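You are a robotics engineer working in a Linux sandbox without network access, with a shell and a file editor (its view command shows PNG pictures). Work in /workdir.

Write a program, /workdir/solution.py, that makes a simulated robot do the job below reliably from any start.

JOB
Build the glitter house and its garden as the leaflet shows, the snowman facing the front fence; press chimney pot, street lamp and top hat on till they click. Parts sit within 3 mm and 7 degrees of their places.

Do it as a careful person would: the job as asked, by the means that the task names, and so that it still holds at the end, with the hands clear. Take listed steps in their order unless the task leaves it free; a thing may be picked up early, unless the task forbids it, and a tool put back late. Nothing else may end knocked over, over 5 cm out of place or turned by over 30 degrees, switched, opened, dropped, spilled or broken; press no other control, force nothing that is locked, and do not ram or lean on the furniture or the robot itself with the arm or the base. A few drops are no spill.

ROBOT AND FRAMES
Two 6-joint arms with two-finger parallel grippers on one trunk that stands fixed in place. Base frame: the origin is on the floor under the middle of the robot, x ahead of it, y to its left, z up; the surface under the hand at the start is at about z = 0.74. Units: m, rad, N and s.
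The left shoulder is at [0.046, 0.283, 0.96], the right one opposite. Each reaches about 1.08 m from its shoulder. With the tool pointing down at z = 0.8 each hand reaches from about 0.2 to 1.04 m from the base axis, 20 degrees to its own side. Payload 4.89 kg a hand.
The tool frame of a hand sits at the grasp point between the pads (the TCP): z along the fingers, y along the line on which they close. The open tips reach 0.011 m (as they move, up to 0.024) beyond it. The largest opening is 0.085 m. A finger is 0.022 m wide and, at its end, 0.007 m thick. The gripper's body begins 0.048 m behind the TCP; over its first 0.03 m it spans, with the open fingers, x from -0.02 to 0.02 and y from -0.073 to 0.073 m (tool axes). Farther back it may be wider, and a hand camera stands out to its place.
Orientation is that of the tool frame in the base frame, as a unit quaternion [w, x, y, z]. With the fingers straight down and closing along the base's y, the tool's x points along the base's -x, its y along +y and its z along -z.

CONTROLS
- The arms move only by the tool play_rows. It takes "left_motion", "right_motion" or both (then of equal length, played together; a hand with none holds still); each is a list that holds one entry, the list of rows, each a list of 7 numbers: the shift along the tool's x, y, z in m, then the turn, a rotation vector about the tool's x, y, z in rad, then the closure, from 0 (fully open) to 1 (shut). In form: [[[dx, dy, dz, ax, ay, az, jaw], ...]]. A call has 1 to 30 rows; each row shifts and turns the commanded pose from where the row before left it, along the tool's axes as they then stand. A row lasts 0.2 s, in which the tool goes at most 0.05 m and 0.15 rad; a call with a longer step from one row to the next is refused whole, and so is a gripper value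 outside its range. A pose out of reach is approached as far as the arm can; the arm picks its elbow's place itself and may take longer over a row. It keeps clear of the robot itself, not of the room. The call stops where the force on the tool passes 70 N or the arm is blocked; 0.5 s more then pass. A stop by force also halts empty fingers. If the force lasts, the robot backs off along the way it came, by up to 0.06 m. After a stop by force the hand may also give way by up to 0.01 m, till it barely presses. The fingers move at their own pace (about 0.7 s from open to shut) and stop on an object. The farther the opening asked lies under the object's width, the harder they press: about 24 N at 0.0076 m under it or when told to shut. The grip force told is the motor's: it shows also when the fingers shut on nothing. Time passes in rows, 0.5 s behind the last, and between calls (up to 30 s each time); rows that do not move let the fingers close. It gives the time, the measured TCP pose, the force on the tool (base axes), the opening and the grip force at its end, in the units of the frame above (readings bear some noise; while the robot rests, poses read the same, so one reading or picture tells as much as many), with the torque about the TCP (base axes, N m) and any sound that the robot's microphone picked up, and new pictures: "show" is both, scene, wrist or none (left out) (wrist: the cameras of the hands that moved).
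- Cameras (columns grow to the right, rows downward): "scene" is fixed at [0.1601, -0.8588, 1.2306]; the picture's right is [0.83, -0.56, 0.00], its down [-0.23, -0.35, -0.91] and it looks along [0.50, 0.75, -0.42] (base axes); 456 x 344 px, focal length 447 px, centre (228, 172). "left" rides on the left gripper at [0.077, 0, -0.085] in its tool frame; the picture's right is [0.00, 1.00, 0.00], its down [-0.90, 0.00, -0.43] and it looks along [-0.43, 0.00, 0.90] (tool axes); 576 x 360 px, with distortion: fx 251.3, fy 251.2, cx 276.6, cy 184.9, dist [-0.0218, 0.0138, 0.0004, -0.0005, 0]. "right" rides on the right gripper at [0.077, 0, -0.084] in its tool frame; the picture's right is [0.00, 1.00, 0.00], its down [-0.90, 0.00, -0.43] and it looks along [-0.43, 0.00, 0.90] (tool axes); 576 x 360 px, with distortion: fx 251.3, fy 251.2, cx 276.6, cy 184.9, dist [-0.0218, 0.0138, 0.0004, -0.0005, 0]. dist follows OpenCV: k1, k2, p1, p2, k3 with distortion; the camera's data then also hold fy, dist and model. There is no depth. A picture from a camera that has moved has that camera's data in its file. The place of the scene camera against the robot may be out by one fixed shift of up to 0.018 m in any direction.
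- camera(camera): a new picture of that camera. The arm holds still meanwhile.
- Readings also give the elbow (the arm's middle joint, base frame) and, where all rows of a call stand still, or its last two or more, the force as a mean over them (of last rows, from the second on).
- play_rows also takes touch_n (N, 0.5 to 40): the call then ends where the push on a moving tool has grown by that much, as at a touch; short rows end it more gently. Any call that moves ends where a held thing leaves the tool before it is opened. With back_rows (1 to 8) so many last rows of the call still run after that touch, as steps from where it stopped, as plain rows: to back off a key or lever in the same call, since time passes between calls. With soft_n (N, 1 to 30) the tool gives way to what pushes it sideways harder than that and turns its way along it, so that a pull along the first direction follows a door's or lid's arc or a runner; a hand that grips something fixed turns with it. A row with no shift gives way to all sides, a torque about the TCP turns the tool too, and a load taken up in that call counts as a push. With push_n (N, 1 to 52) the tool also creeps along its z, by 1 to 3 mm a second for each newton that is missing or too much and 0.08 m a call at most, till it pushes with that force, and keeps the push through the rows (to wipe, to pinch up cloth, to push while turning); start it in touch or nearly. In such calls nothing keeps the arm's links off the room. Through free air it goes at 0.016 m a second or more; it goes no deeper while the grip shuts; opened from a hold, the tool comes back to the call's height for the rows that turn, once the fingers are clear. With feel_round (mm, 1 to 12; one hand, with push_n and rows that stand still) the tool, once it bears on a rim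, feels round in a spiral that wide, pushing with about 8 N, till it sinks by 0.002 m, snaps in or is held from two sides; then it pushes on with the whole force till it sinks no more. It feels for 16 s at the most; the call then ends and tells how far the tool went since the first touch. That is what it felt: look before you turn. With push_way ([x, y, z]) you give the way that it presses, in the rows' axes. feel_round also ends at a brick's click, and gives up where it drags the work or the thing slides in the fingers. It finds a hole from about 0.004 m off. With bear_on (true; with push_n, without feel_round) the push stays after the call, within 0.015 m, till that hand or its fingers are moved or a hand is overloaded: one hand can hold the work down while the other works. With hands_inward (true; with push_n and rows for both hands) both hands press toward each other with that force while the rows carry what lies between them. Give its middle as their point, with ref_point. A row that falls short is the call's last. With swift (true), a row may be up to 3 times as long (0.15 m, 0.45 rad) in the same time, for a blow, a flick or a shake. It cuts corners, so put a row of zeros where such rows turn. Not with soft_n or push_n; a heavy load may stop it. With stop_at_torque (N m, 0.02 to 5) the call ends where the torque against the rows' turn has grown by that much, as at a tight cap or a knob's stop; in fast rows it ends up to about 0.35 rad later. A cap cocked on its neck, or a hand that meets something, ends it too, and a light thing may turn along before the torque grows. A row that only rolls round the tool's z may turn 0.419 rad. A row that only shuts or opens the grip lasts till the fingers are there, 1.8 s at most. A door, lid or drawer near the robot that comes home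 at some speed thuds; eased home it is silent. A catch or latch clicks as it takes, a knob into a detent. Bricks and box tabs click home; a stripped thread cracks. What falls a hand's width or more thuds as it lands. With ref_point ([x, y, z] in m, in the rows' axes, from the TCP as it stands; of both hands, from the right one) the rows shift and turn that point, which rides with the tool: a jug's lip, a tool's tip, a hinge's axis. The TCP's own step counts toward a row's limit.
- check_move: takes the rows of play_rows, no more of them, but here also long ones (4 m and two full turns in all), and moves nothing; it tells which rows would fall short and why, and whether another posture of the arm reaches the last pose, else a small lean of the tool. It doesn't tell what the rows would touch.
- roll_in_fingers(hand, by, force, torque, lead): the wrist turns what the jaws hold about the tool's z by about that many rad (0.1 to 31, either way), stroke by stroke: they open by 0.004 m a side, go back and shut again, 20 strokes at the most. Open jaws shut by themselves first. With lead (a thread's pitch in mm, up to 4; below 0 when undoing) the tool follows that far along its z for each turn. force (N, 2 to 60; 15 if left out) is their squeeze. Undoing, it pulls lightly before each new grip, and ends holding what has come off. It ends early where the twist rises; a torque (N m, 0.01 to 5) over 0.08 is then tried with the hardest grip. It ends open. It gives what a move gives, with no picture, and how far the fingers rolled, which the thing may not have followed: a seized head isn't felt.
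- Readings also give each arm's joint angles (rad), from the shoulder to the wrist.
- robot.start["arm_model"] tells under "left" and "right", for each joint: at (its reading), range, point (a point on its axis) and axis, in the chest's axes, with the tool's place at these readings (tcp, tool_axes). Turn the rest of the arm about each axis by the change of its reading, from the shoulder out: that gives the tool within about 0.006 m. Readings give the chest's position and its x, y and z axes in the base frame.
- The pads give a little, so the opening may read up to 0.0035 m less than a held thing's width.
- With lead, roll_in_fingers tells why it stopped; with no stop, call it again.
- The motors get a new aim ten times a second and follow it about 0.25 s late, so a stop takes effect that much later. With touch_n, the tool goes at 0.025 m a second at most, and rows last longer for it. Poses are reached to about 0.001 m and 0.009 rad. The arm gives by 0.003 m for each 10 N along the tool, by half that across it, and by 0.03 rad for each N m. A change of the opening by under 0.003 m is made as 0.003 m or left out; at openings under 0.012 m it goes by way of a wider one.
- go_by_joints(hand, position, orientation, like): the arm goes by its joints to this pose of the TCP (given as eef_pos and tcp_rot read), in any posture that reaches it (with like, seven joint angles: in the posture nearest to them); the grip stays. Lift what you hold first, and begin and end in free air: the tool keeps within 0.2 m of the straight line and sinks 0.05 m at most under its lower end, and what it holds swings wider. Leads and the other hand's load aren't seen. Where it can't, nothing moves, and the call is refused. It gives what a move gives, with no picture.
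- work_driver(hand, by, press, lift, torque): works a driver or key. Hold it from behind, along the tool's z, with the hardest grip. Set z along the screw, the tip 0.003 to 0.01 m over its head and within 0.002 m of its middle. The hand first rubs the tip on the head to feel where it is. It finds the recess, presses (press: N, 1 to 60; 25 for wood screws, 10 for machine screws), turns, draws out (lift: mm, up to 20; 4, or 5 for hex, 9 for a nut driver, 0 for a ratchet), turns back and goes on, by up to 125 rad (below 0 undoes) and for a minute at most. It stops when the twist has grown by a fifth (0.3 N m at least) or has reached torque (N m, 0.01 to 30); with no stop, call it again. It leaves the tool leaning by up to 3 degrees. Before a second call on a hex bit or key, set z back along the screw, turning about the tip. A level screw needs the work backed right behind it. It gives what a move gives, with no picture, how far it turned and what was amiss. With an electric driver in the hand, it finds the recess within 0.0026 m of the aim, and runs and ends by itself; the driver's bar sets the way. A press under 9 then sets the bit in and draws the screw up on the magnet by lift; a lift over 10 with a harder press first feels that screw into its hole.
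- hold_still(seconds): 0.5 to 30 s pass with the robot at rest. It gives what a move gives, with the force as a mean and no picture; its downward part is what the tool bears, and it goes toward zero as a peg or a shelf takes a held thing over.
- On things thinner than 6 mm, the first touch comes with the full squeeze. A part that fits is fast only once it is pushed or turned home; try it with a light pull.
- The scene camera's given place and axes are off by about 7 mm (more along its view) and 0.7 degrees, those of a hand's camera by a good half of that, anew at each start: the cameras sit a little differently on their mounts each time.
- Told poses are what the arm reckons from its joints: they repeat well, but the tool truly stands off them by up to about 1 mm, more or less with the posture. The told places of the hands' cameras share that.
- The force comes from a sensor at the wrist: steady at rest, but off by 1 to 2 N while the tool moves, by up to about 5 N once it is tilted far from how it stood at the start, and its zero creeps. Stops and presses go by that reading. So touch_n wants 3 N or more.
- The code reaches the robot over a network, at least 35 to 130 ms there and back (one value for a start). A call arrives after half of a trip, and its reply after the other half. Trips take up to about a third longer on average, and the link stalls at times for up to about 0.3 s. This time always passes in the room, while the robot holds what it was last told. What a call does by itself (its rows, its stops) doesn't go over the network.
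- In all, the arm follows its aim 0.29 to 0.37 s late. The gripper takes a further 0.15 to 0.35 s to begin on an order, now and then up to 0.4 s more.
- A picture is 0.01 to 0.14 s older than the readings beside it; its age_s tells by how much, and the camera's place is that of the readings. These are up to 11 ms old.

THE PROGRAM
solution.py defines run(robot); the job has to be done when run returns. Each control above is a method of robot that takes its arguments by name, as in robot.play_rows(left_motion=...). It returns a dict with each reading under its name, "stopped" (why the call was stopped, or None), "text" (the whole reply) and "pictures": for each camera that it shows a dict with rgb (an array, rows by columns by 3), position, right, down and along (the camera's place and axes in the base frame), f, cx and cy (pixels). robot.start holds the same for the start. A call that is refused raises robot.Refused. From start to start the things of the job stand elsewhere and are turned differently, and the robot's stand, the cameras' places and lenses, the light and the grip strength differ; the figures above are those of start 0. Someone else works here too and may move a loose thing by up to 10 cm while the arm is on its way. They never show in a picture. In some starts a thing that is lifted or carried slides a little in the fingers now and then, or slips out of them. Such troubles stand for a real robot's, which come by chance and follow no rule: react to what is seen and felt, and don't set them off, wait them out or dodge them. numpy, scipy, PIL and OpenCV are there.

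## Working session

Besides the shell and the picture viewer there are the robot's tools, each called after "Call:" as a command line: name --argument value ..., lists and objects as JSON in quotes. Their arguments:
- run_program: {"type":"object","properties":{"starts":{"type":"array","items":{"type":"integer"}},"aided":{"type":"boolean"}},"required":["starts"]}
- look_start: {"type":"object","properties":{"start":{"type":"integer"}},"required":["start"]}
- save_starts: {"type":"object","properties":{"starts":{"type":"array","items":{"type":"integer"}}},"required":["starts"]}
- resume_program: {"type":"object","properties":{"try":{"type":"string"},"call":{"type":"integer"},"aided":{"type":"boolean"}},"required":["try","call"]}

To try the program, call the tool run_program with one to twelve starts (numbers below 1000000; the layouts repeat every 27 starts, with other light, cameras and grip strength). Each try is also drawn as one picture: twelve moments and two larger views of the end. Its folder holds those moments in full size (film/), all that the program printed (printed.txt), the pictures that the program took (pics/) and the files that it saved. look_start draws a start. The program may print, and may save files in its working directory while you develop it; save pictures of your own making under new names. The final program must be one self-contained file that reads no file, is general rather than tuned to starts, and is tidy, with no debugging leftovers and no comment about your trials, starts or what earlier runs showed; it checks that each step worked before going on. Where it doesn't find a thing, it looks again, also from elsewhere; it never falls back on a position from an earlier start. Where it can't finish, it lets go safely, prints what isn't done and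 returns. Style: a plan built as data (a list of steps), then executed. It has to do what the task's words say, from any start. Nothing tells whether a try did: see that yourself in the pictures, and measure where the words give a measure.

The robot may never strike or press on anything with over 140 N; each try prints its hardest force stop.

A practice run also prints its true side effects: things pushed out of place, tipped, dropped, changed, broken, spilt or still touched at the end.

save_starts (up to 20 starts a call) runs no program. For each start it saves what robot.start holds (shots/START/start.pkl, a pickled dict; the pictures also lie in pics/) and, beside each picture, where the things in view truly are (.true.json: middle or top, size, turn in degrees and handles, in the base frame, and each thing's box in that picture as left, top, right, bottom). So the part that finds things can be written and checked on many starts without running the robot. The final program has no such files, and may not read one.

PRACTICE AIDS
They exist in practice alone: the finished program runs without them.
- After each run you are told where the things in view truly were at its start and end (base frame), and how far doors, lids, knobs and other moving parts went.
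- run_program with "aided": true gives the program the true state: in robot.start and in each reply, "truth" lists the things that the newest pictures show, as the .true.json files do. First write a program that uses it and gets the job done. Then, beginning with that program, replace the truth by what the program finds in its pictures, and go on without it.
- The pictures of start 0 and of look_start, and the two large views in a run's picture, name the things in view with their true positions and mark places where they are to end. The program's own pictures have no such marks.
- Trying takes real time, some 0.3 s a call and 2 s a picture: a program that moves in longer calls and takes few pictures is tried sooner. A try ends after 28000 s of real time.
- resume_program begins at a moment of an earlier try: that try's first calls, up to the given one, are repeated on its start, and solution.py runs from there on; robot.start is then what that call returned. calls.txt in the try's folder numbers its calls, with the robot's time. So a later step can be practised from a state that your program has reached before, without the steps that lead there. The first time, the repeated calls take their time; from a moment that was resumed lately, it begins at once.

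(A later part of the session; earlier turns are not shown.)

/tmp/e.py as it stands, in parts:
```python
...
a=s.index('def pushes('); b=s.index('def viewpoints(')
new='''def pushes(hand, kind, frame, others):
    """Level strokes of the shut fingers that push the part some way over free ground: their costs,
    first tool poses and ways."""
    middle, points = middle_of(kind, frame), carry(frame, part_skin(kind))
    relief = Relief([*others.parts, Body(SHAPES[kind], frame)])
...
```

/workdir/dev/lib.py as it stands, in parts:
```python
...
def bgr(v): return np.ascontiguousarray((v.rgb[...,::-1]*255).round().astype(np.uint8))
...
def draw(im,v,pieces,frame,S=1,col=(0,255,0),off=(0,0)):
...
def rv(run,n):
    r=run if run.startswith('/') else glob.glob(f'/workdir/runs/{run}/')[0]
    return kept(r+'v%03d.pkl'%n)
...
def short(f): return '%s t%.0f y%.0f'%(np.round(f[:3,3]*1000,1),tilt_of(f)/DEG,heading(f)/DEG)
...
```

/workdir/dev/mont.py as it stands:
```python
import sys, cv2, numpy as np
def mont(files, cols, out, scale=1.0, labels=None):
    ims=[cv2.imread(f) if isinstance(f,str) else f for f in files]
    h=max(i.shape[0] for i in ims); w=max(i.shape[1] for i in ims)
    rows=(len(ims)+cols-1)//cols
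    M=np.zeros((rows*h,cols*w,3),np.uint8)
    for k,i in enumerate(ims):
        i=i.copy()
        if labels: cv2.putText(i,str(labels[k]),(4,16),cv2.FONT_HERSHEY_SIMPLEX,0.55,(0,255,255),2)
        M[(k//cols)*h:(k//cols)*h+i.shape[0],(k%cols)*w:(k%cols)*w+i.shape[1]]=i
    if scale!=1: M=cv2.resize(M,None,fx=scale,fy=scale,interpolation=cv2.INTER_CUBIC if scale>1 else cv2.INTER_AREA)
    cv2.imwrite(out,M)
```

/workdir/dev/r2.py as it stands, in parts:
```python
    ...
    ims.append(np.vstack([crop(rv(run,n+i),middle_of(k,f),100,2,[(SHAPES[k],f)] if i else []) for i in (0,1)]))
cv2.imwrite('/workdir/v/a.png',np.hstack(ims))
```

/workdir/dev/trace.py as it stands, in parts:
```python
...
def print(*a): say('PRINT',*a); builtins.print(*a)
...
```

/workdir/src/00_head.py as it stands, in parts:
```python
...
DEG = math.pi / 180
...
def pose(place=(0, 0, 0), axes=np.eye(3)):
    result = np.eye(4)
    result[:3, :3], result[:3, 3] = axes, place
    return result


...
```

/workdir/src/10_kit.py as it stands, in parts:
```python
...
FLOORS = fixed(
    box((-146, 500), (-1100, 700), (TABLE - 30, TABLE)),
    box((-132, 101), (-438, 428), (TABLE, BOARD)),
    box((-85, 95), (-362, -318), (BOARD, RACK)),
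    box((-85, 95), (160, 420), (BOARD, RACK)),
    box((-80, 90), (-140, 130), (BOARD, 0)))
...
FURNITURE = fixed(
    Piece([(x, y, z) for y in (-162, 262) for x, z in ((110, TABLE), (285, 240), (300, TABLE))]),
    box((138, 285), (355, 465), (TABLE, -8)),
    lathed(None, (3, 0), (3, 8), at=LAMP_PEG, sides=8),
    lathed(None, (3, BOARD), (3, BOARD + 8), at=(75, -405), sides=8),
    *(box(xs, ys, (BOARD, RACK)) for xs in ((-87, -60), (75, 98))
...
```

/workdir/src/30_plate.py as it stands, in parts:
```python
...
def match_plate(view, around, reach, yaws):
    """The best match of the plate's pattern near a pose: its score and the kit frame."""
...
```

Call:
run_program --starts '[27,28,29,30,31,32,33,34,35,36,37,38]'

```text
start 27: the program ran to its end; ended at 977 s after 447 calls; force stops 0; side effects: none; picture: runs/030_start27/film.png
truly, at the start (base frame, m): side wall middle [0.736, 0.205, 0.778], turned -90.0 degrees; side wall middle [0.666, 0.205, 0.778], turned -90.0 degrees; back gable middle [0.736, 0.112, 0.798], turned -90.0 degrees; door gable middle [0.666, 0.112, 0.798], turned -90.0 degrees; garden gate middle [0.596, 0.112, 0.772], turned -90.0 degrees; picket fence middle [0.596, 0.205, 0.769], turned -90.0 degrees; picket fence middle [0.596, 0.29, 0.769], turned -90.0 degrees; picket fence middle [0.666, 0.29, 0.769], turned -90.0 degrees; picket fence middle [0.736, 0.29, 0.769], turned -90.0 degrees; small glitter tree middle [0.534, -0.44, 0.777], turned -29.0 degrees; small glitter tree middle [0.733, -0.536, 0.768], turned -26.0 degrees; tall glitter tree middle [0.792, -0.415, 0.767], turned -75.0 degrees; battery tea light middle [0.604, -0.28, 0.769], turned 149.0 degrees; glitter roof middle [0.708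, -0.322, 0.788], turned -90.0 degrees; snowman middle [0.601, -0.36, 0.778], turned -90.0 degrees; chimney pot middle [0.773, -0.374, 0.748], turned 173.0 degrees
truly, at the end (base frame, m): side wall middle [0.768, 0.203, 0.778], turned -92.0 degrees; side wall middle [0.698, 0.206, 0.778], turned -92.0 degrees; back gable middle [0.764, 0.111, 0.798], turned -92.0 degrees; door gable middle [0.694, 0.114, 0.798], turned -92.0 degrees; garden gate middle [0.624, 0.116, 0.772], turned -92.0 degrees; picket fence middle [0.628, 0.209, 0.769], turned -92.0 degrees; picket fence middle [0.631, 0.294, 0.769], turned -92.0 degrees; picket fence middle [0.701, 0.291, 0.769], turned -92.0 degrees; picket fence middle [0.771, 0.288, 0.769], turned -92.0 degrees; small glitter tree middle [0.539, -0.432, 0.777], turned -31.0 degrees; small glitter tree middle [0.733, -0.54, 0.768], turned -25.0 degrees; tall glitter tree middle [0.794, -0.412, 0.767], turned -66.0 degrees; battery tea light middle [0.701, -0.06, 0.783], turned 145.0 degrees; glitter roof middle [0.717, -0.322, 0.788], turned -92.0 degrees; snowman middle [0.609, -0.355, 0.778], turned -92.0 degrees; chimney pot middle [0.781, -0.375, 0.748], turned 173.0 degrees
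Stopped: the tea light would not go into its place
Not done: tea light, right wall, left wall, door gable, back gable, roof, chimney pot, tall tree, back tree, left tree, street lamp, snowman, top hat, gate, right fence, middle fence, left fence, side fence

start 28: the program ran to its end; ended at 1491 s after 646 calls; force stops 0; side effects: none; picture: runs/030_start28/film.png
truly, at the start (base frame, m): side wall middle [0.636, 0.355, 0.778], turned -90.0 degrees; side wall middle [0.566, 0.355, 0.778], turned -90.0 degrees; back gable middle [0.636, 0.262, 0.798], turned -90.0 degrees; door gable middle [0.566, 0.262, 0.798], turned -90.0 degrees; garden gate middle [0.496, 0.262, 0.772], turned -90.0 degrees; picket fence middle [0.496, 0.355, 0.769], turned -90.0 degrees; picket fence middle [0.496, 0.44, 0.769], turned -90.0 degrees; picket fence middle [0.566, 0.44, 0.769], turned -90.0 degrees; picket fence middle [0.636, 0.44, 0.769], turned -90.0 degrees; small glitter tree middle [0.433, -0.303, 0.777], turned -97.0 degrees; small glitter tree middle [0.459, -0.459, 0.754], turned -147.0 degrees; tall glitter tree middle [0.632, -0.333, 0.783], turned -142.0 degrees; battery tea light middle [0.474, -0.154, 0.769], turned -100.0 degrees; glitter roof middle [0.608, -0.172, 0.788], turned -90.0 degrees; snowman middle [0.501, -0.21, 0.778], turned -90.0 degrees; chimney pot middle [0.441, -0.262, 0.757], turned -30.0 degrees
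truly, at the end (base frame, m): side wall middle [0.602, 0.124, 0.782], turned 180.0 degrees; side wall middle [0.601, 0.055, 0.782], turned 0.0 degrees; back gable middle [0.631, 0.089, 0.802], turned -90.0 degrees; door gable middle [0.572, 0.089, 0.802], turned -90.0 degrees; garden gate middle [0.498, 0.09, 0.776], turned -90.0 degrees; picket fence middle [0.497, 0.036, 0.773], turned -90.0 degrees; picket fence middle [0.498, 0.144, 0.773], turned 90.0 degrees; picket fence middle [0.497, -0.023, 0.773], turned 90.0 degrees; picket fence middle [0.533, -0.067, 0.773], turned 180.0 degrees; small glitter tree middle [0.625, -0.051, 0.781], turned -59.0 degrees; small glitter tree middle [0.557, 0.156, 0.781], turned -91.0 degrees; tall glitter tree middle [0.625, 0.009, 0.787], turned -53.0 degrees; glitter roof middle [0.602, 0.089, 0.842], turned 90.0 degrees; snowman middle [0.557, -0.016, 0.782], turned -91.0 degrees; chimney pot middle [0.602, 0.089, 0.882], turned -84.0 degrees; street lamp middle [0.533, 0.046, 0.799], turned -159.0 degrees
The house and its garden are built.

start 29: the program ran to its end; ended at 1519 s after 650 calls; force stops 0; side effects: none; picture: runs/030_start29/film.png
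truly, at the start (base frame, m): side wall middle [0.736, 0.405, 0.778], turned -90.0 degrees; side wall middle [0.666, 0.405, 0.778], turned -90.0 degrees; back gable middle [0.736, 0.312, 0.798], turned -90.0 degrees; door gable middle [0.666, 0.312, 0.798], turned -90.0 degrees; garden gate middle [0.596, 0.312, 0.772], turned -90.0 degrees; picket fence middle [0.596, 0.405, 0.769], turned -90.0 degrees; picket fence middle [0.596, 0.49, 0.769], turned -90.0 degrees; picket fence middle [0.666, 0.49, 0.769], turned -90.0 degrees; picket fence middle [0.736, 0.49, 0.769], turned -90.0 degrees; small glitter tree middle [0.666, -0.23, 0.777], turned -90.0 degrees; small glitter tree middle [0.552, -0.277, 0.777], turned -95.0 degrees; tall glitter tree middle [0.736, -0.23, 0.783], turned -90.0 degrees; battery tea light middle [0.575, -0.066, 0.769], turned -179.0 degrees; glitter roof middle [0.708, -0.122, 0.788], turned -90.0 degrees; snowman middle [0.601, -0.16, 0.778], turned -90.0 degrees; chimney pot middle [0.549, -0.162, 0.757], turned -26.0 degrees
truly, at the end (base frame, m): side wall middle [0.701, 0.174, 0.782], turned -180.0 degrees; side wall middle [0.701, 0.105, 0.782], turned 0.0 degrees; back gable middle [0.731, 0.139, 0.802], turned -90.0 degrees; door gable middle [0.671, 0.14, 0.802], turned -90.0 degrees; garden gate middle [0.597, 0.139, 0.776], turned 90.0 degrees; picket fence middle [0.597, 0.026, 0.773], turned -90.0 degrees; picket fence middle [0.597, 0.085, 0.773], turned 90.0 degrees; picket fence middle [0.597, 0.193, 0.773], turned 90.0 degrees; picket fence middle [0.633, -0.017, 0.773], turned 180.0 degrees; small glitter tree middle [0.657, 0.206, 0.781], turned -155.0 degrees; small glitter tree middle [0.725, -0.001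, 0.781], turned -48.0 degrees; tall glitter tree middle [0.725, 0.059, 0.787], turned 5.0 degrees; glitter roof middle [0.701, 0.139, 0.842], turned -90.0 degrees; snowman middle [0.658, 0.033, 0.782], turned -91.0 degrees; chimney pot middle [0.701, 0.139, 0.882], turned -4.0 degrees; street lamp middle [0.633, 0.096, 0.799], turned 148.0 degrees
The house and its garden are built.

start 30: the program ran to its end; ended at 1800 s after 711 calls; force stops 0; side effects: none; picture: runs/030_start30/film.png
truly, at the start (base frame, m): side wall middle [0.686, 0.255, 0.778], turned -90.0 degrees; side wall middle [0.616, 0.255, 0.778], turned -90.0 degrees; back gable middle [0.686, 0.162, 0.798], turned -90.0 degrees; door gable middle [0.616, 0.162, 0.798], turned -90.0 degrees; garden gate middle [0.546, 0.162, 0.772], turned -90.0 degrees; picket fence middle [0.546, 0.255, 0.769], turned -90.0 degrees; picket fence middle [0.546, 0.34, 0.769], turned -90.0 degrees; picket fence middle [0.616, 0.34, 0.769], turned -90.0 degrees; picket fence middle [0.686, 0.34, 0.769], turned -90.0 degrees; small glitter tree middle [0.488, -0.363, 0.777], turned -31.0 degrees; small glitter tree middle [0.482, -0.262, 0.777], turned -134.0 degrees; tall glitter tree middle [0.706, -0.431, 0.783], turned 59.0 degrees; battery tea light middle [0.557, -0.222, 0.769], turned -123.0 degrees; glitter roof middle [0.658, -0.272, 0.788], turned -90.0 degrees; snowman middle [0.551, -0.31, 0.778], turned -90.0 degrees; chimney pot middle [0.628, -0.519, 0.748], turned 3.0 degrees
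truly, at the end (base frame, m): side wall middle [0.651, -0.045, 0.782], turned 180.0 degrees; back gable middle [0.682, -0.01, 0.802], turned -90.0 degrees; door gable middle [0.621, -0.01, 0.802], turned -90.0 degrees; garden gate middle [0.548, -0.01, 0.776], turned 90.0 degrees; picket fence middle [0.547, -0.123, 0.773], turned 90.0 degrees; picket fence middle [0.547, -0.065, 0.773], turned -90.0 degrees; picket fence middle [0.548, 0.044, 0.773], turned 90.0 degrees; picket fence middle [0.583, -0.167, 0.773], turned 180.0 degrees; small glitter tree middle [0.608, 0.056, 0.781], turned -86.0 degrees; small glitter tree middle [0.675, -0.15, 0.781], turned -87.0 degrees; tall glitter tree middle [0.675, -0.09, 0.787], turned 150.0 degrees; glitter roof middle [0.651, -0.01, 0.842], turned 90.0 degrees; snowman middle [0.608, -0.116, 0.782], turned -91.0 degrees; street lamp middle [0.583, -0.054, 0.799], turned -167.0 degrees; top hat middle [0.608, -0.116, 0.813], turned -173.0 degrees; glitter jar middle [0.62, 0.66, 0.768], turned -80.0 degrees
The house and its garden are built.

start 31: the program ran to its end; ended at 1535 s after 722 calls; force stops 0; side effects: none; picture: runs/030_start31/film.png
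truly, at the start (base frame, m): side wall middle [0.736, 0.255, 0.778], turned -90.0 degrees; side wall middle [0.666, 0.255, 0.778], turned -90.0 degrees; back gable middle [0.736, 0.162, 0.798], turned -90.0 degrees; door gable middle [0.666, 0.162, 0.798], turned -90.0 degrees; garden gate middle [0.596, 0.162, 0.772], turned -90.0 degrees; picket fence middle [0.596, 0.255, 0.769], turned -90.0 degrees; picket fence middle [0.596, 0.34, 0.769], turned -90.0 degrees; picket fence middle [0.666, 0.34, 0.769], turned -90.0 degrees; picket fence middle [0.736, 0.34, 0.769], turned -90.0 degrees; small glitter tree middle [0.666, -0.38, 0.777], turned -90.0 degrees; small glitter tree middle [0.581, -0.489, 0.768], turned 86.0 degrees; tall glitter tree middle [0.73, -0.486, 0.774], turned 38.0 degrees; battery tea light middle [0.582, -0.245, 0.769], turned 141.0 degrees; glitter roof middle [0.702, -0.266, 0.788], turned -73.0 degrees; snowman middle [0.601, -0.31, 0.778], turned -90.0 degrees; chimney pot middle [0.534, -0.175, 0.757], turned 29.0 degrees
truly, at the end (base frame, m): side wall middle [0.701, -0.045, 0.782], turned 180.0 degrees; back gable middle [0.732, -0.01, 0.802], turned -90.0 degrees; door gable middle [0.672, -0.01, 0.802], turned -90.0 degrees; garden gate middle [0.598, -0.01, 0.776], turned 90.0 degrees; picket fence middle [0.598, -0.123, 0.773], turned 90.0 degrees; picket fence middle [0.598, 0.044, 0.773], turned -90.0 degrees; picket fence middle [0.598, -0.064, 0.773], turned 90.0 degrees; picket fence middle [0.633, -0.167, 0.773], turned 179.0 degrees; small glitter tree middle [0.725, -0.151, 0.781], turned -44.0 degrees; small glitter tree middle [0.658, 0.056, 0.781], turned 32.0 degrees; tall glitter tree middle [0.726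, -0.09, 0.787], turned -168.0 degrees; glitter roof middle [0.702, -0.01, 0.842], turned 90.0 degrees; snowman middle [0.657, -0.116, 0.782], turned -90.0 degrees; chimney pot middle [0.702, -0.01, 0.882], turned 28.0 degrees; street lamp middle [0.634, -0.054, 0.799], turned -154.0 degrees; top hat middle [0.657, -0.116, 0.813], turned 120.0 degrees
The house and its garden are built.

start 32: the program ran to its end; ended at 1971 s after 823 calls; force stops 0; side effects: none; picture: runs/030_start32/film.png
truly, at the start (base frame, m): side wall middle [0.736, 0.355, 0.778], turned -90.0 degrees; side wall middle [0.666, 0.355, 0.778], turned -90.0 degrees; back gable middle [0.736, 0.262, 0.798], turned -90.0 degrees; door gable middle [0.666, 0.262, 0.798], turned -90.0 degrees; garden gate middle [0.596, 0.262, 0.772], turned -90.0 degrees; picket fence middle [0.596, 0.355, 0.769], turned -90.0 degrees; picket fence middle [0.596, 0.44, 0.769], turned -90.0 degrees; picket fence middle [0.666, 0.44, 0.769], turned -90.0 degrees; picket fence middle [0.736, 0.44, 0.769], turned -90.0 degrees; small glitter tree middle [0.666, -0.28, 0.777], turned -90.0 degrees; small glitter tree middle [0.538, -0.237, 0.777], turned -73.0 degrees; tall glitter tree middle [0.625, -0.353, 0.783], turned 48.0 degrees; battery tea light middle [0.566, -0.153, 0.769], turned -54.0 degrees; glitter roof middle [0.708, -0.172, 0.788], turned -90.0 degrees; snowman middle [0.601, -0.21, 0.778], turned -90.0 degrees; chimney pot middle [0.638, -0.217, 0.757], turned 23.0 degrees
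truly, at the end (base frame, m): side wall middle [0.701, 0.055, 0.782], turned 180.0 degrees; back gable middle [0.731, 0.089, 0.802], turned -90.0 degrees; door gable middle [0.671, 0.09, 0.802], turned -90.0 degrees; garden gate middle [0.597, 0.09, 0.776], turned -90.0 degrees; picket fence middle [0.597, 0.036, 0.773], turned 90.0 degrees; picket fence middle [0.597, -0.024, 0.773], turned 90.0 degrees; picket fence middle [0.597, 0.143, 0.773], turned -90.0 degrees; picket fence middle [0.633, -0.068, 0.773], turned 180.0 degrees; small glitter tree middle [0.657, 0.155, 0.781], turned -153.0 degrees; small glitter tree middle [0.725, -0.051, 0.781], turned -31.0 degrees; tall glitter tree middle [0.725, 0.01, 0.787], turned 134.0 degrees; glitter roof middle [0.701, 0.089, 0.842], turned 90.0 degrees; snowman middle [0.657, -0.016, 0.782], turned -90.0 degrees; chimney pot middle [0.701, 0.089, 0.882], turned 25.0 degrees; street lamp middle [0.633, 0.045, 0.799], turned 152.0 degrees; top hat middle [0.657, -0.016, 0.813], turned -67.0 degrees
street lamp: it found no way in
The house and its garden are built.

start 33: the program ran to its end; ended at 1551 s after 655 calls; force stops 0; side effects: none; picture: runs/030_start33/film.png
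truly, at the start (base frame, m): side wall middle [0.636, 0.255, 0.778], turned -90.0 degrees; side wall middle [0.566, 0.255, 0.778], turned -90.0 degrees; back gable middle [0.636, 0.162, 0.798], turned -90.0 degrees; door gable middle [0.566, 0.162, 0.798], turned -90.0 degrees; garden gate middle [0.496, 0.162, 0.772], turned -90.0 degrees; picket fence middle [0.496, 0.255, 0.769], turned -90.0 degrees; picket fence middle [0.496, 0.34, 0.769], turned -90.0 degrees; picket fence middle [0.566, 0.34, 0.769], turned -90.0 degrees; picket fence middle [0.636, 0.34, 0.769], turned -90.0 degrees; small glitter tree middle [0.531, -0.455, 0.762], turned 164.0 degrees; small glitter tree middle [0.444, -0.147, 0.777], turned 179.0 degrees; tall glitter tree middle [0.651, -0.421, 0.783], turned 154.0 degrees; battery tea light middle [0.523, -0.247, 0.769], turned 93.0 degrees; glitter roof middle [0.608, -0.272, 0.788], turned -90.0 degrees; snowman middle [0.501, -0.31, 0.778], turned -90.0 degrees; chimney pot middle [0.419, -0.274, 0.748], turned 83.0 degrees
truly, at the end (base frame, m): side wall middle [0.601, -0.045, 0.782], turned -180.0 degrees; back gable middle [0.631, -0.011, 0.802], turned -90.0 degrees; door gable middle [0.57, -0.01, 0.802], turned -90.0 degrees; garden gate middle [0.496, -0.011, 0.776], turned 90.0 degrees; picket fence middle [0.497, -0.124, 0.773], turned -90.0 degrees; picket fence middle [0.496, 0.043, 0.773], turned -90.0 degrees; picket fence middle [0.497, -0.065, 0.773], turned 90.0 degrees; picket fence middle [0.532, -0.168, 0.773], turned -180.0 degrees; small glitter tree middle [0.557, 0.055, 0.781], turned -121.0 degrees; small glitter tree middle [0.625, -0.151, 0.781], turned -133.0 degrees; tall glitter tree middle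 [0.624, -0.091, 0.787], turned -111.0 degrees; glitter roof middle [0.601, -0.01, 0.842], turned -90.0 degrees; snowman middle [0.557, -0.116, 0.782], turned -93.0 degrees; chimney pot middle [0.601, -0.01, 0.882], turned 89.0 degrees; street lamp middle [0.533, -0.055, 0.799], turned 138.0 degrees; top hat middle [0.557, -0.116, 0.813], turned -160.0 degrees
The house and its garden are built.

start 34: the program ran to its end; ended at 2008 s after 725 calls; force stops 0; side effects: none; picture: runs/030_start34/film.png
truly, at the start (base frame, m): side wall middle [0.686, 0.205, 0.778], turned -90.0 degrees; side wall middle [0.616, 0.205, 0.778], turned -90.0 degrees; back gable middle [0.686, 0.112, 0.798], turned -90.0 degrees; door gable middle [0.616, 0.112, 0.798], turned -90.0 degrees; garden gate middle [0.546, 0.112, 0.772], turned -90.0 degrees; picket fence middle [0.546, 0.205, 0.769], turned -90.0 degrees; picket fence middle [0.546, 0.29, 0.769], turned -90.0 degrees; picket fence middle [0.616, 0.29, 0.769], turned -90.0 degrees; picket fence middle [0.686, 0.29, 0.769], turned -90.0 degrees; small glitter tree middle [0.498, -0.338, 0.777], turned -15.0 degrees; small glitter tree middle [0.482, -0.489, 0.777], turned 0.0 degrees; tall glitter tree middle [0.686, -0.43, 0.783], turned -90.0 degrees; battery tea light middle [0.551, -0.292, 0.769], turned -90.0 degrees; glitter roof middle [0.658, -0.322, 0.788], turned -90.0 degrees; snowman middle [0.557, -0.346, 0.778], turned -177.0 degrees; chimney pot middle [0.517, -0.438, 0.757], turned -117.0 degrees
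truly, at the end (base frame, m): side wall middle [0.652, -0.094, 0.782], turned 180.0 degrees; back gable middle [0.682, -0.06, 0.802], turned -90.0 degrees; door gable middle [0.622, -0.06, 0.802], turned -90.0 degrees; garden gate middle [0.548, -0.06, 0.776], turned -90.0 degrees; picket fence middle [0.548, -0.006, 0.773], turned -90.0 degrees; picket fence middle [0.548, -0.173, 0.773], turned 90.0 degrees; picket fence middle [0.548, -0.114, 0.773], turned 89.0 degrees; picket fence middle [0.583, -0.217, 0.773], turned 180.0 degrees; small glitter tree middle [0.608, 0.006, 0.781], turned -74.0 degrees; small glitter tree middle [0.675, -0.2, 0.781], turned 47.0 degrees; tall glitter tree middle [0.675, -0.14, 0.787], turned -5.0 degrees; glitter roof middle [0.652, -0.06, 0.842], turned -90.0 degrees; snowman middle [0.608, -0.166, 0.782], turned -90.0 degrees; chimney pot middle [0.652, -0.06, 0.882], turned -117.0 degrees; street lamp middle [0.584, -0.104, 0.799], turned 139.0 degrees; top hat middle [0.608, -0.166, 0.813], turned 148.0 degrees
The house and its garden are built.

start 35: the program ran to its end; ended at 1756 s after 769 calls; force stops 0; side effects: none; picture: runs/030_start35/film.png
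truly, at the start (base frame, m): side wall middle [0.586, 0.255, 0.778], turned -90.0 degrees; side wall middle [0.516, 0.255, 0.778], turned -90.0 degrees; back gable middle [0.586, 0.162, 0.798], turned -90.0 degrees; door gable middle [0.516, 0.162, 0.798], turned -90.0 degrees; garden gate middle [0.446, 0.162, 0.772], turned -90.0 degrees; picket fence middle [0.446, 0.255, 0.769], turned -90.0 degrees; picket fence middle [0.446, 0.34, 0.769], turned -90.0 degrees; picket fence middle [0.516, 0.34, 0.769], turned -90.0 degrees; picket fence middle [0.586, 0.34, 0.769], turned -90.0 degrees; small glitter tree middle [0.485, -0.309, 0.762], turned -39.0 degrees; small glitter tree middle [0.382, -0.452, 0.777], turned -46.0 degrees; tall glitter tree middle [0.586, -0.38, 0.783], turned -90.0 degrees; battery tea light middle [0.435, -0.222, 0.769], turned -50.0 degrees; glitter roof middle [0.551, -0.257, 0.788], turned 115.0 degrees; snowman middle [0.454, -0.299, 0.778], turned -38.0 degrees; chimney pot middle [0.385, -0.346, 0.757], turned 132.0 degrees
truly, at the end (base frame, m): side wall middle [0.552, -0.045, 0.782], turned 180.0 degrees; side wall middle [0.552, 0.024, 0.782], turned 0.0 degrees; back gable middle [0.582, -0.011, 0.802], turned -90.0 degrees; door gable middle [0.522, -0.011, 0.802], turned -90.0 degrees; garden gate middle [0.447, -0.011, 0.776], turned 90.0 degrees; picket fence middle [0.448, -0.124, 0.773], turned -90.0 degrees; picket fence middle [0.448, 0.043, 0.773], turned -90.0 degrees; picket fence middle [0.448, -0.065, 0.773], turned 90.0 degrees; picket fence middle [0.483, -0.168, 0.773], turned 0.0 degrees; small glitter tree middle [0.508, 0.055, 0.781], turned -60.0 degrees; small glitter tree middle [0.576, -0.151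, 0.781], turned 0.0 degrees; tall glitter tree middle [0.575, -0.091, 0.787], turned -5.0 degrees; glitter roof middle [0.553, -0.011, 0.842], turned -90.0 degrees; snowman middle [0.507, -0.117, 0.782], turned -90.0 degrees; chimney pot middle [0.553, -0.011, 0.882], turned 135.0 degrees; street lamp middle [0.483, -0.055, 0.799], turned 59.0 degrees
left wall: the part left the left hand
street lamp: it has been moved
street lamp: the part left the right hand
The house and its garden are built.

start 36: the program ran to its end; ended at 1562 s after 704 calls; force stops 0; side effects: none; picture: runs/030_start36/film.png
truly, at the start (base frame, m): side wall middle [0.736, 0.305, 0.778], turned -90.0 degrees; side wall middle [0.666, 0.305, 0.778], turned -90.0 degrees; back gable middle [0.736, 0.212, 0.798], turned -90.0 degrees; door gable middle [0.666, 0.212, 0.798], turned -90.0 degrees; garden gate middle [0.596, 0.212, 0.772], turned -90.0 degrees; picket fence middle [0.596, 0.305, 0.769], turned -90.0 degrees; picket fence middle [0.596, 0.39, 0.769], turned -90.0 degrees; picket fence middle [0.666, 0.39, 0.769], turned -90.0 degrees; picket fence middle [0.736, 0.39, 0.769], turned -90.0 degrees; small glitter tree middle [0.533, -0.198, 0.777], turned -97.0 degrees; small glitter tree middle [0.54, -0.308, 0.777], turned 34.0 degrees; tall glitter tree middle [0.729, -0.437, 0.774], turned 180.0 degrees; battery tea light middle [0.608, -0.206, 0.769], turned -25.0 degrees; glitter roof middle [0.708, -0.222, 0.788], turned -90.0 degrees; snowman middle [0.601, -0.26, 0.778], turned -90.0 degrees; chimney pot middle [0.558, -0.403, 0.757], turned -4.0 degrees
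truly, at the end (base frame, m): side wall middle [0.701, 0.006, 0.782], turned 180.0 degrees; back gable middle [0.731, 0.04, 0.802], turned -90.0 degrees; door gable middle [0.671, 0.04, 0.802], turned -90.0 degrees; garden gate middle [0.597, 0.04, 0.776], turned 90.0 degrees; picket fence middle [0.596, -0.014, 0.773], turned -90.0 degrees; picket fence middle [0.596, 0.094, 0.773], turned -90.0 degrees; picket fence middle [0.596, -0.073, 0.773], turned 90.0 degrees; picket fence middle [0.632, -0.117, 0.773], turned -1.0 degrees; small glitter tree middle [0.657, 0.106, 0.781], turned -156.0 degrees; small glitter tree middle [0.725, -0.1, 0.781], turned 87.0 degrees; tall glitter tree middle [0.725, -0.04, 0.787], turned -115.0 degrees; glitter roof middle [0.701, 0.04, 0.842], turned -90.0 degrees; snowman middle [0.657, -0.066, 0.782], turned -93.0 degrees; street lamp middle [0.633, -0.004, 0.799], turned 149.0 degrees; top hat middle [0.657, -0.066, 0.813], turned -72.0 degrees; card offcut middle [0.575, 0.69, 0.741], turned -125.0 degrees
The house and its garden are built.

start 37: the program ran to its end; ended at 1446 s after 646 calls; force stops 0; side effects: none; picture: runs/030_start37/film.png
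truly, at the start (base frame, m): side wall middle [0.636, 0.355, 0.778], turned -90.0 degrees; side wall middle [0.566, 0.355, 0.778], turned -90.0 degrees; back gable middle [0.636, 0.262, 0.798], turned -90.0 degrees; door gable middle [0.566, 0.262, 0.798], turned -90.0 degrees; garden gate middle [0.496, 0.262, 0.772], turned -90.0 degrees; picket fence middle [0.496, 0.355, 0.769], turned -90.0 degrees; picket fence middle [0.496, 0.44, 0.769], turned -90.0 degrees; picket fence middle [0.566, 0.44, 0.769], turned -90.0 degrees; picket fence middle [0.636, 0.44, 0.769], turned -90.0 degrees; small glitter tree middle [0.438, -0.216, 0.777], turned -57.0 degrees; small glitter tree middle [0.43, -0.278, 0.777], turned -76.0 degrees; tall glitter tree middle [0.637, -0.356, 0.783], turned -96.0 degrees; battery tea light middle [0.452, -0.118, 0.769], turned 177.0 degrees; glitter roof middle [0.608, -0.172, 0.788], turned -90.0 degrees; snowman middle [0.503, -0.244, 0.778], turned -107.0 degrees; chimney pot middle [0.442, -0.374, 0.757], turned -90.0 degrees
truly, at the end (base frame, m): side wall middle [0.601, 0.055, 0.782], turned 180.0 degrees; back gable middle [0.631, 0.09, 0.802], turned -90.0 degrees; door gable middle [0.572, 0.09, 0.802], turned -90.0 degrees; garden gate middle [0.497, 0.09, 0.776], turned 89.0 degrees; picket fence middle [0.497, -0.023, 0.773], turned -90.0 degrees; picket fence middle [0.497, 0.036, 0.773], turned 90.0 degrees; picket fence middle [0.498, 0.145, 0.773], turned 90.0 degrees; picket fence middle [0.533, -0.067, 0.773], turned 180.0 degrees; small glitter tree middle [0.557, 0.156, 0.781], turned -117.0 degrees; small glitter tree middle [0.625, -0.05, 0.781], turned -32.0 degrees; tall glitter tree middle [0.625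, 0.01, 0.787], turned -4.0 degrees; glitter roof middle [0.602, 0.09, 0.842], turned 90.0 degrees; snowman middle [0.557, -0.015, 0.782], turned -92.0 degrees; chimney pot middle [0.602, 0.09, 0.882], turned -96.0 degrees; street lamp middle [0.533, 0.046, 0.799], turned -156.0 degrees; top hat middle [0.557, -0.015, 0.813], turned -16.0 degrees
The house and its garden are built.

start 38: the program ran to its end; ended at 2587 s after 1075 calls; force stops 0; side effects: none; picture: runs/030_start38/film.png
truly, at the start (base frame, m): side wall middle [0.586, 0.355, 0.778], turned -90.0 degrees; side wall middle [0.516, 0.355, 0.778], turned -90.0 degrees; back gable middle [0.586, 0.262, 0.798], turned -90.0 degrees; door gable middle [0.516, 0.262, 0.798], turned -90.0 degrees; garden gate middle [0.446, 0.262, 0.772], turned -90.0 degrees; picket fence middle [0.446, 0.355, 0.769], turned -90.0 degrees; picket fence middle [0.446, 0.44, 0.769], turned -90.0 degrees; picket fence middle [0.516, 0.44, 0.769], turned -90.0 degrees; picket fence middle [0.586, 0.44, 0.769], turned -90.0 degrees; small glitter tree middle [0.516, -0.28, 0.777], turned -90.0 degrees; small glitter tree middle [0.509, -0.362, 0.777], turned 93.0 degrees; tall glitter tree middle [0.456, -0.361, 0.783], turned -2.0 degrees; battery tea light middle [0.418, -0.128, 0.769], turned 171.0 degrees; glitter roof middle [0.558, -0.172, 0.788], turned -90.0 degrees; snowman middle [0.451, -0.21, 0.778], turned -90.0 degrees; chimney pot middle [0.614, -0.398, 0.747], turned -174.0 degrees
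truly, at the end (base frame, m): side wall middle [0.55, 0.055, 0.782], turned 0.0 degrees; door gable middle [0.52, 0.09, 0.802], turned -90.0 degrees; garden gate middle [0.446, 0.089, 0.776], turned 90.0 degrees; picket fence middle [0.446, -0.024, 0.773], turned -90.0 degrees; picket fence middle [0.447, 0.035, 0.773], turned -90.0 degrees; picket fence middle [0.446, 0.144, 0.773], turned 90.0 degrees; picket fence middle [0.482, -0.068, 0.773], turned 180.0 degrees; small glitter tree middle [0.574, -0.051, 0.781], turned -47.0 degrees; small glitter tree middle [0.507, 0.155, 0.781], turned 43.0 degrees; tall glitter tree middle [0.575, 0.01, 0.787], turned 87.0 degrees; glitter roof middle [0.549, 0.09, 0.842], turned 90.0 degrees; snowman middle [0.507, -0.017, 0.782], turned -91.0 degrees; chimney pot middle [0.549, 0.09, 0.882], turned -18.0 degrees; street lamp middle [0.482, 0.045, 0.799], turned 59.0 degrees; top hat middle [0.507, -0.017, 0.813], turned 165.0 degrees; half-made scrapbook page middle [0.49, -0.645, 0.74], its own corners [[0.406, -0.58, 0.74], [0.424, -0.729, 0.74], [0.573, -0.711, 0.74], [0.555, -0.562, 0.74]], 100% lying open
tea light: it has been moved
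chimney pot: the part left the right hand
top hat: there is no room to take it
top hat: there is no room to take it
top hat: there is no room to take it
top hat: it is not where it was last seen
top hat: there is no room to take it
top hat: there is no room to take it
top hat: it is not where it was last seen
The house and its garden are built.
```

```bash
cd /workdir && sed -n '1,200p' runs/030_start27/log.txt | cut -c1-190 | sed -n '20,110p'
```

```text
[97 249 542] search v34 door gable 0.68 [  4.7 202.4 -13. ] t0 y0
[97 249 542] search v34 back gable 0.69 [ 75.1 202.2 -13. ] t0 y0
[97 249 543] search v34 right wall 0.64 [ 75.  294.8 -13. ] t0 y0
[97 249 543] search v34 left wall 0.62 [  4.9 295.2 -13. ] t0 y-0
[97 249 544] search v34 gate 0.72 [-65.3 201.9 -13. ] t0 y0
[97 249 545] search v34 right fence 0.54 [-65.4 295.2 -13. ] t0 y0
[97 249 546] search v34 middle fence 0.53 [ 74.9 380.3 -13. ] t0 y0
[97 249 546] search v34 left fence 0.50 [  4.9 380.3 -13. ] t0 y0
[97 249 547] search v34 side fence 0.45 [-65.2 380.2 -13. ] t0 y-0
[97 249 547] == STEP tea light
[100 262 557] CONTRADICTS v38 snowman
[108 281 579] search v39 snowman 0.49 [ -51.6 -265.7  -13.1] t0 y-4
[113 301 600] close v43 tea light 0.64 [ -45.5 -185.9  -12.9] t0 y-1 -
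[115 301 612] move 0.8 take 0.1 lean 0 open 56 leave 0.1 lean 0 open 54 to [40. 30. -9.] t0 y0
[121 320 624] picked gap 37.3 f 5
[125 324 630] inhand v46 tea light 0.54 moved [-0.1 -0.  -0.5] | prior - | fit -
[128 331 638]   touch [ 0.  -0.4 10. ] [ 0.6  0.3 -0.2]
[129 333 642]   push 8 [ 0.6 -0.2  6.3] [-0.8 -0.3  6.2]
[130 336 652]   stopped stopped in row 5 (right hand): it sank and bears again, or is held from two sides; the commanded pose is now the measured one
[131 338 655]   push 10 feel_round [ 0.1 -0.4 -2.9] [0.3 0.1 0.6]
[138 352 671] close v47 tea light 0.47 [39.8 29.5  0.1] t0 y-18 -
[140 352 681] move 0.8 take 0.1 lean 0 open 56 leave 0.1 lean 0 open 54 to [40. 30. -9.] t0 y0
[146 371 696] picked gap 37.5 f 6
[149 373 699] inhand v50 tea light 0.54 moved [-0.3 -0.   0.3] | prior - | fit -
[152 380 709]   touch [ 0.3 -0.1  8.9] [-0.1 -0.1  0.4]
[153 381 713]   push 8 [0.7 0.1 8.2] [-1.2  0.   6.9]
[154 386 726]   stopped stopped in row 5 (right hand): it sank and bears again, or is held from two sides; the commanded pose is now the measured one
[155 387 729]   push 10 feel_round [ 0.7  0.1 -2.2] [0.3 0.1 0.7]
[162 401 742] close v51 tea light 0.50 [40.4 30.   0.1] t0 y2 -
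[164 401 748] move 0.8 take 0.1 lean 0 open 56 leave 0.1 lean 0 open 54 to [40. 30. -9.] t0 y0
[170 420 762] picked gap 37.3 f 7
[173 422 768] inhand v54 tea light 0.54 moved [-0.3 -0.1  0.1] | prior - | fit -
[176 428 776]   touch [0.1 0.5 9.3] [ 0.7  1.1 -0.2]
[177 430 779]   push 8 [0.5 0.4 7.5] [0.1 1.9 6.3]
[178 434 790]   stopped stopped in row 5 (right hand): it sank and bears again, or is held from two sides; the commanded pose is now the measured one
[179 436 794]   push 10 feel_round [ 1.1 -0.3 -2.8] [0.4 0.1 0.6]
[186 449 809] close v55 tea light 0.47 [40.4 29.3  0.1] t0 y-1 -
[188 449 815] move 0.8 take 0.1 lean 0 open 56 leave 0.1 lean 0 open 54 to [40. 30. -9.] t0 y0
[194 468 828] picked gap 37.3 f 6
[197 470 831] inhand v58 tea light 0.55 moved [-0.3  0.1  0.1] | prior - | fit -
[200 477 840]   touch [ 0.3 -0.5  8.9] [0.6 0.6 0.3]
[201 479 844]   push 8 [ 0.5 -0.3  7.5] [ 0.7 -0.9  6.9]
[202 483 853]   stopped stopped in row 5 (right hand): it sank and bears again, or is held from two sides; the commanded pose is now the measured one
[203 484 856]   push 10 feel_round [ 0.5 -0.1 -2.1] [0.5 0.7 0.9]
[210 498 870] close v59 tea light 0.49 [39.9 29.6  0.1] t0 y-19 -
[212 498 880] move 0.8 take 0.1 lean 0 open 56 leave 0.1 lean 0 open 54 to [40. 30. -9.] t0 y0
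[218 517 892] picked gap 37.5 f 6
[221 519 895] inhand v62 tea light 0.52 moved [-0.3  0.1  0.5] | prior - | fit -
[224 525 903]   touch [-0.  -0.1  8.7] [0.4 0.7 0.7]
[225 527 906]   push 8 [ 0.4 -0.1  7.8] [-0.6 -0.3  7. ]
[226 531 915]   stopped stopped in row 5 (right hand): it sank and bears again, or is held from two sides; the commanded pose is now the measured one
[227 533 918]   push 10 feel_round [ 0.2 -0.  -2.4] [0.6 0.2 0.2]
[234 546 933] close v63 tea light 0.49 [40.3 29.9  0.1] t0 y-42 -
[236 546 946] move 0.8 take 0.1 lean 0 open 56 leave 0.1 lean 0 open 54 to [40. 30. -9.] t0 y0
[242 566 958] picked gap 37.3 f 6
[245 568 962] inhand v66 tea light 0.53 moved [-0.1  0.1  0.1] | prior - | fit -
[248 574 970]   touch [0.3 0.3 9.2] [0.3 0.9 0.5]
[249 576 973]   push 8 [1.  0.5 7.3] [ 0.8 -0.6  6.8]
[250 580 982]   stopped stopped in row 5 (right hand): it sank and bears again, or is held from two sides; the commanded pose is now the measured one
[251 582 984]   push 10 feel_round [ 0.8  0.3 -2.5] [0.4 0.6 0.6]
[258 596 998] close v67 tea light 0.47 [40.9 30.1  0.1] t0 y-1 -
[260 596 1011] move 0.8 take 0.1 lean 0 open 56 leave 0.1 lean 0 open 54 to [40. 30. -9.] t0 y0
[266 614 1022] picked gap 37.3 f 6
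[269 616 1025] inhand v70 tea light 0.54 moved [-0.5  0.  -2.5] | prior - | fit -
[272 622 1033]   touch [ 0.2  0.4 12.6] [0.5 0.6 0.7]
[273 624 1037]   push 8 [ 0.8  0.2 11.8] [-0.7 -0.1  6.8]
[274 629 1049]   stopped stopped in row 5 (right hand): it sank and bears again, or is held from two sides; the commanded pose is now the measured one
[275 630 1051]   push 10 feel_round [ 0.2  0.3 -2. ] [0.7 0.3 0.6]
[282 644 1064] close v71 tea light 0.48 [40.2 30.   0.1] t0 y-39 -
[284 644 1069] move 0.8 take 0.1 lean 0 open 56 leave 0.1 lean 0 open 54 to [40. 30. -9.] t0 y0
[290 662 1081] picked gap 37.5 f 6
[293 664 1084] inhand v74 tea light 0.52 moved [-0.3  0.1  0.4] | prior - | fit -
[296 671 1092]   touch [ 0.1 -0.   9.1] [0.7 0.1 0.5]
[297 672 1096]   push 8 [0.7 0.1 7.5] [-0.4  0.   7.2]
[298 677 1105]   stopped stopped in row 5 (right hand): it sank and bears again, or is held from two sides; the commanded pose is now the measured one
[299 678 1108]   push 10 feel_round [ 0.5  0.1 -2.9] [0.8 0.4 0.6]
[306 692 1122] close v75 tea light 0.48 [40.3 29.7  0.1] t0 y2 -
[308 692 1128] move 0.8 take 0.1 lean 0 open 56 leave 0.1 lean 0 open 54 to [40. 30. -9.] t0 y0
[314 710 1139] picked gap 37.5 f 7
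[317 712 1142] inhand v78 tea light 0.56 moved [0.  0.  0.4] | prior - | fit -
[320 719 1149]   touch [ 0.4 -0.   8.8] [0.1 0.4 0.3]
[321 720 1152]   push 8 [0.6 0.2 7.9] [-1.1 -0.4  7.4]
[322 726 1163]   stopped stopped in row 5 (right hand): it sank and bears again, or is held from two sides; the commanded pose is now the measured one
[323 727 1164]   push 10 feel_round [ 0.9  0.1 -2.5] [0.3 0.4 0. ]
[330 740 1175] close v79 tea light 0.49 [40.6 29.9  0.1] t0 y159 -
[332 740 1181] move 0.8 take 0.1 lean 0 open 56 leave 0.1 lean 0 open 54 to [40. 30. -9.] t0 y0
[338 759 1192] picked gap 37.3 f 6
[341 761 1196] inhand v82 tea light 0.55 moved [-0.4 -0.   0. ] | prior - | fit -
[344 767 1204]   touch [-0.1  0.2  9.2] [-0.2  0.  -0.6]
[345 769 1208]   push 8 [0.4 0.2 7.4] [-0.7  0.1  6.6]
[346 772 1216]   stopped stopped in row 5 (right hand): it sank and bears again, or is held from two sides; the commanded pose is now the measured one
```

```bash
cd /workdir && sed -n '1,20p' runs/030_start27/log.txt | cut -c1-190; head -70 runs/030_start27/calls.txt | cut -c1-150 | sed -n '1,5p'; cd dev; cat > r4.py <<'E'
from lib import *
ims=[]
for n in (2,6,10,30,34,38):
    v=rv('030_start27',n); im=bgr(v); 
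    draw(im,v,[p for b in FLOORS[1:]+FURNITURE[:1] for p in b.pieces],pose())
    cv2.putText(im,'v%d call %d'%(n,v.other['call']),(4,14),0,0.5,(0,0,255),1); ims.append(cv2.resize(im,None,fx=0.8,fy=0.8,interpolation=cv2.INTER_AREA))
cv2.imwrite('/workdir/v/a.png',np.vstack([np.hstack(ims[:3]),np.hstack(ims[3:])]))
E
./py r4.py
```

```text
[14 25 23] cal share 1.00 [ 0.7 -0.6  0.7] t0 y-0 [-0.5 -1.4 -2.1]
[23 47 62] search v6 roof 0.67 [  47.5 -232.4  -13.2] t0 y-180
[23 47 80] search v6 tall tree 0.66 [ 101.7 -330.   -10. ] t64 y3
[23 47 98] search v6 back tree 0.76 [-126.6 -350.1  -13.2] t0 y-2
[23 47 109] search v6 left tree 0.75 [  72.  -446.   -22.3] t0 y-1
[23 47 157] search v6 snowman 0.47 [ -59.6 -270.3  -13. ] t0 y3
[23 47 169] search v6 street lamp 0.62 [-153.7 -234.7  -10.5] t83 y8
[23 47 228] search v6 tea light 0.52 [ -56.6 -190.4  -13.5] t0 y-179
[23 47 258] search v6 chimney pot 0.40 [ 112.6 -284.2   -3.7] t178 y179
[23 47 281] search v6 top hat 0.49 [ -40.8 -433.3  -13.2] t0 y-1
[32 93 315] close v10 chimney pot 0.37 [ 112.7 -284.1  -21.8] t0 y-0 -
[32 93 320] search v6 chimney pot 0.02 None
[38 108 335] search v12 chimney pot 0.01 None
[47 131 365] search v15 chimney pot 0.28 [ 52.8 183.7  -6.8] t61 y20
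[58 159 413] close v21 chimney pot 0.38 [ 10.3 182.5  -4.7] t90 y90 -
[58 159 416] search v15 chimney pot 0.28 [ 52.8 183.7  -6.8] t61 y20
[73 191 483] close v25 chimney pot NONE
[79 205 506] search v27 chimney pot 0.00 None
[88 227 524] cal share 1.00 [20.3  2.3  1.6] t0 y-3 [ 1.7 -5.   1. ]
[97 249 542] search v34 door gable 0.68 [  4.7 202.4 -13. ] t0 y0
1 1.3 s play_rows
2 4.0 s play_rows
3 4.9 s play_rows
4 7.6 s play_rows
5 11.3 s play_rows
```

View /workdir/v/a.png

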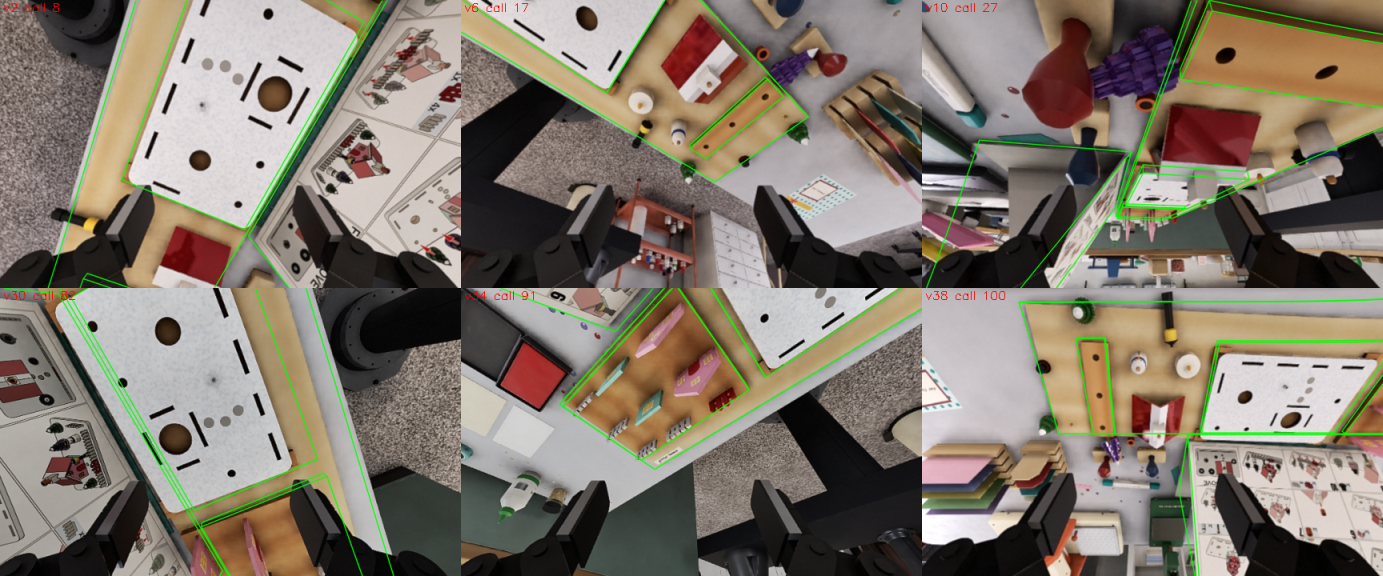

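```bash
cd /workdir/dev; cat > r4.py <<'E'
from lib import *
ims=[]
for n in (12,13,14,15,16,17,18,19,20,21,22,23,24,25,26,27):
    v=rv('030_start27',n); im=bgr(v); 
    sc,k=match_plate(v,pose(),0.2,np.arange(-6,7,1)*DEG)
    print(n,v.other['call'],'%.2f'%sc,short(k),'| tool',short(v.tool))
E
./py r4.py; sed -n '27,80p' ../runs/030_start27/calls.txt | tr '\n' ';'
```

```text
12 34 0.15 [-80.  -83.3   0. ] t0 y5 | tool [   2.2 -204.9  206.5] t165 y70
13 36 0.88 [1. 0. 0.] t0 y0 | tool [ -45.  -211.9  206.8] t165 y-162
14 38 0.37 [ 1. -2.  0.] t0 y0 | tool [ -37.6 -385.4  206.9] t165 y-138
15 41 0.88 [ 1. -2.  0.] t0 y0 | tool [ 28.3  72.6 233.2] t165 y40
16 43 0.86 [ 1. -2.  0.] t0 y0 | tool [-59.1  90.3 232.9] t165 y168
17 45 0.87 [1. 0. 0.] t0 y0 | tool [-59.1 -90.7 233.5] t165 y-168
18 47 0.88 [ 1. -2.  0.] t0 y0 | tool [ 28.8 -72.7 233.9] t165 y-40
19 49 0.15 [61.  58.2  0. ] t0 y2 | tool [ 56.5 190.   70.9] t142 y-60
20 52 0.39 [17.  -0.9  0. ] t0 y-3 | tool [ 61.3 181.6  69.2] t142 y120
21 55 0.50 [18.9 -2.7  0. ] t0 y-2 | tool [ 25.8 181.9  73.8] t142 y100
22 58 0.17 [120.3  71.9   0. ] t0 y-1 | tool [ 25.2 189.9  74.4] t142 y-100
23 61 0.15 [41.9 51.3  0. ] t0 y-1 | tool [ 58.  187.7  72.1] t142 y-60
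24 66 0.41 [17.  -0.9  0. ] t0 y-3 | tool [ 61.4 180.6  70.5] t142 y120
25 70 0.22 [27.1  0.6  0. ] t0 y-3 | tool [ 88.4 179.   69.9] t142 y140
26 73 0.16 [104.5  59.1   0. ] t0 y-5 | tool [ 84.3 186.2  69.5] t142 y-80
27 75 0.35 [19.1  1.3  0. ] t0 y-2 | tool [-61.  370.  233.7] t165 y168
27 81.8 s camera;28 82.9 s play_rows;29 89.6 s play_rows;30 91.9 s play_rows;31 93.0 s play_rows;32 93.1 s camera;33 101.2 s play_rows;34 101.2 s camera;35 106.5 s play_rows;36 106.6 s camera;37 108.4 s play_rows;38 108.4 s camera;39 117.7 s play_rows;40 118.6 s play_rows;41 118.7 s camera;42 124.0 s play_rows;43 124.1 s camera;44 125.8 s play_rows;45 125.9 s camera;46 131.2 s play_rows;47 131.3 s camera;48 137.4 s play_rows;49 137.5 s camera;50 144.2 s play_rows;51 146.5 s play_rows;52 146.6 s camera;53 149.8 s play_rows;54 150.7 s play_rows;55 150.8 s camera;56 157.5 s play_rows;57 159.2 s play_rows;58 159.3 s camera;59 166.4 s play_rows;60 167.3 s play_rows;61 167.4 s camera;62 174.1 s play_rows;63 176.4 s play_rows;64 177.3 s play_rows;65 178.2 s play_rows;66 178.3 s camera;67 181.4 s play_rows;68 182.3 s play_rows;69 183.2 s play_rows;70 183.3 s camera;71 190.0 s play_rows;72 190.9 s play_rows;73 191.0 s camera;74 197.5 s play_rows;75 197.6 s camera;76 199.3 s play_rows;77 199.4 s camera;78 204.8 s play_rows;79 204.9 s camera;80 213.2 s play_rows;
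```

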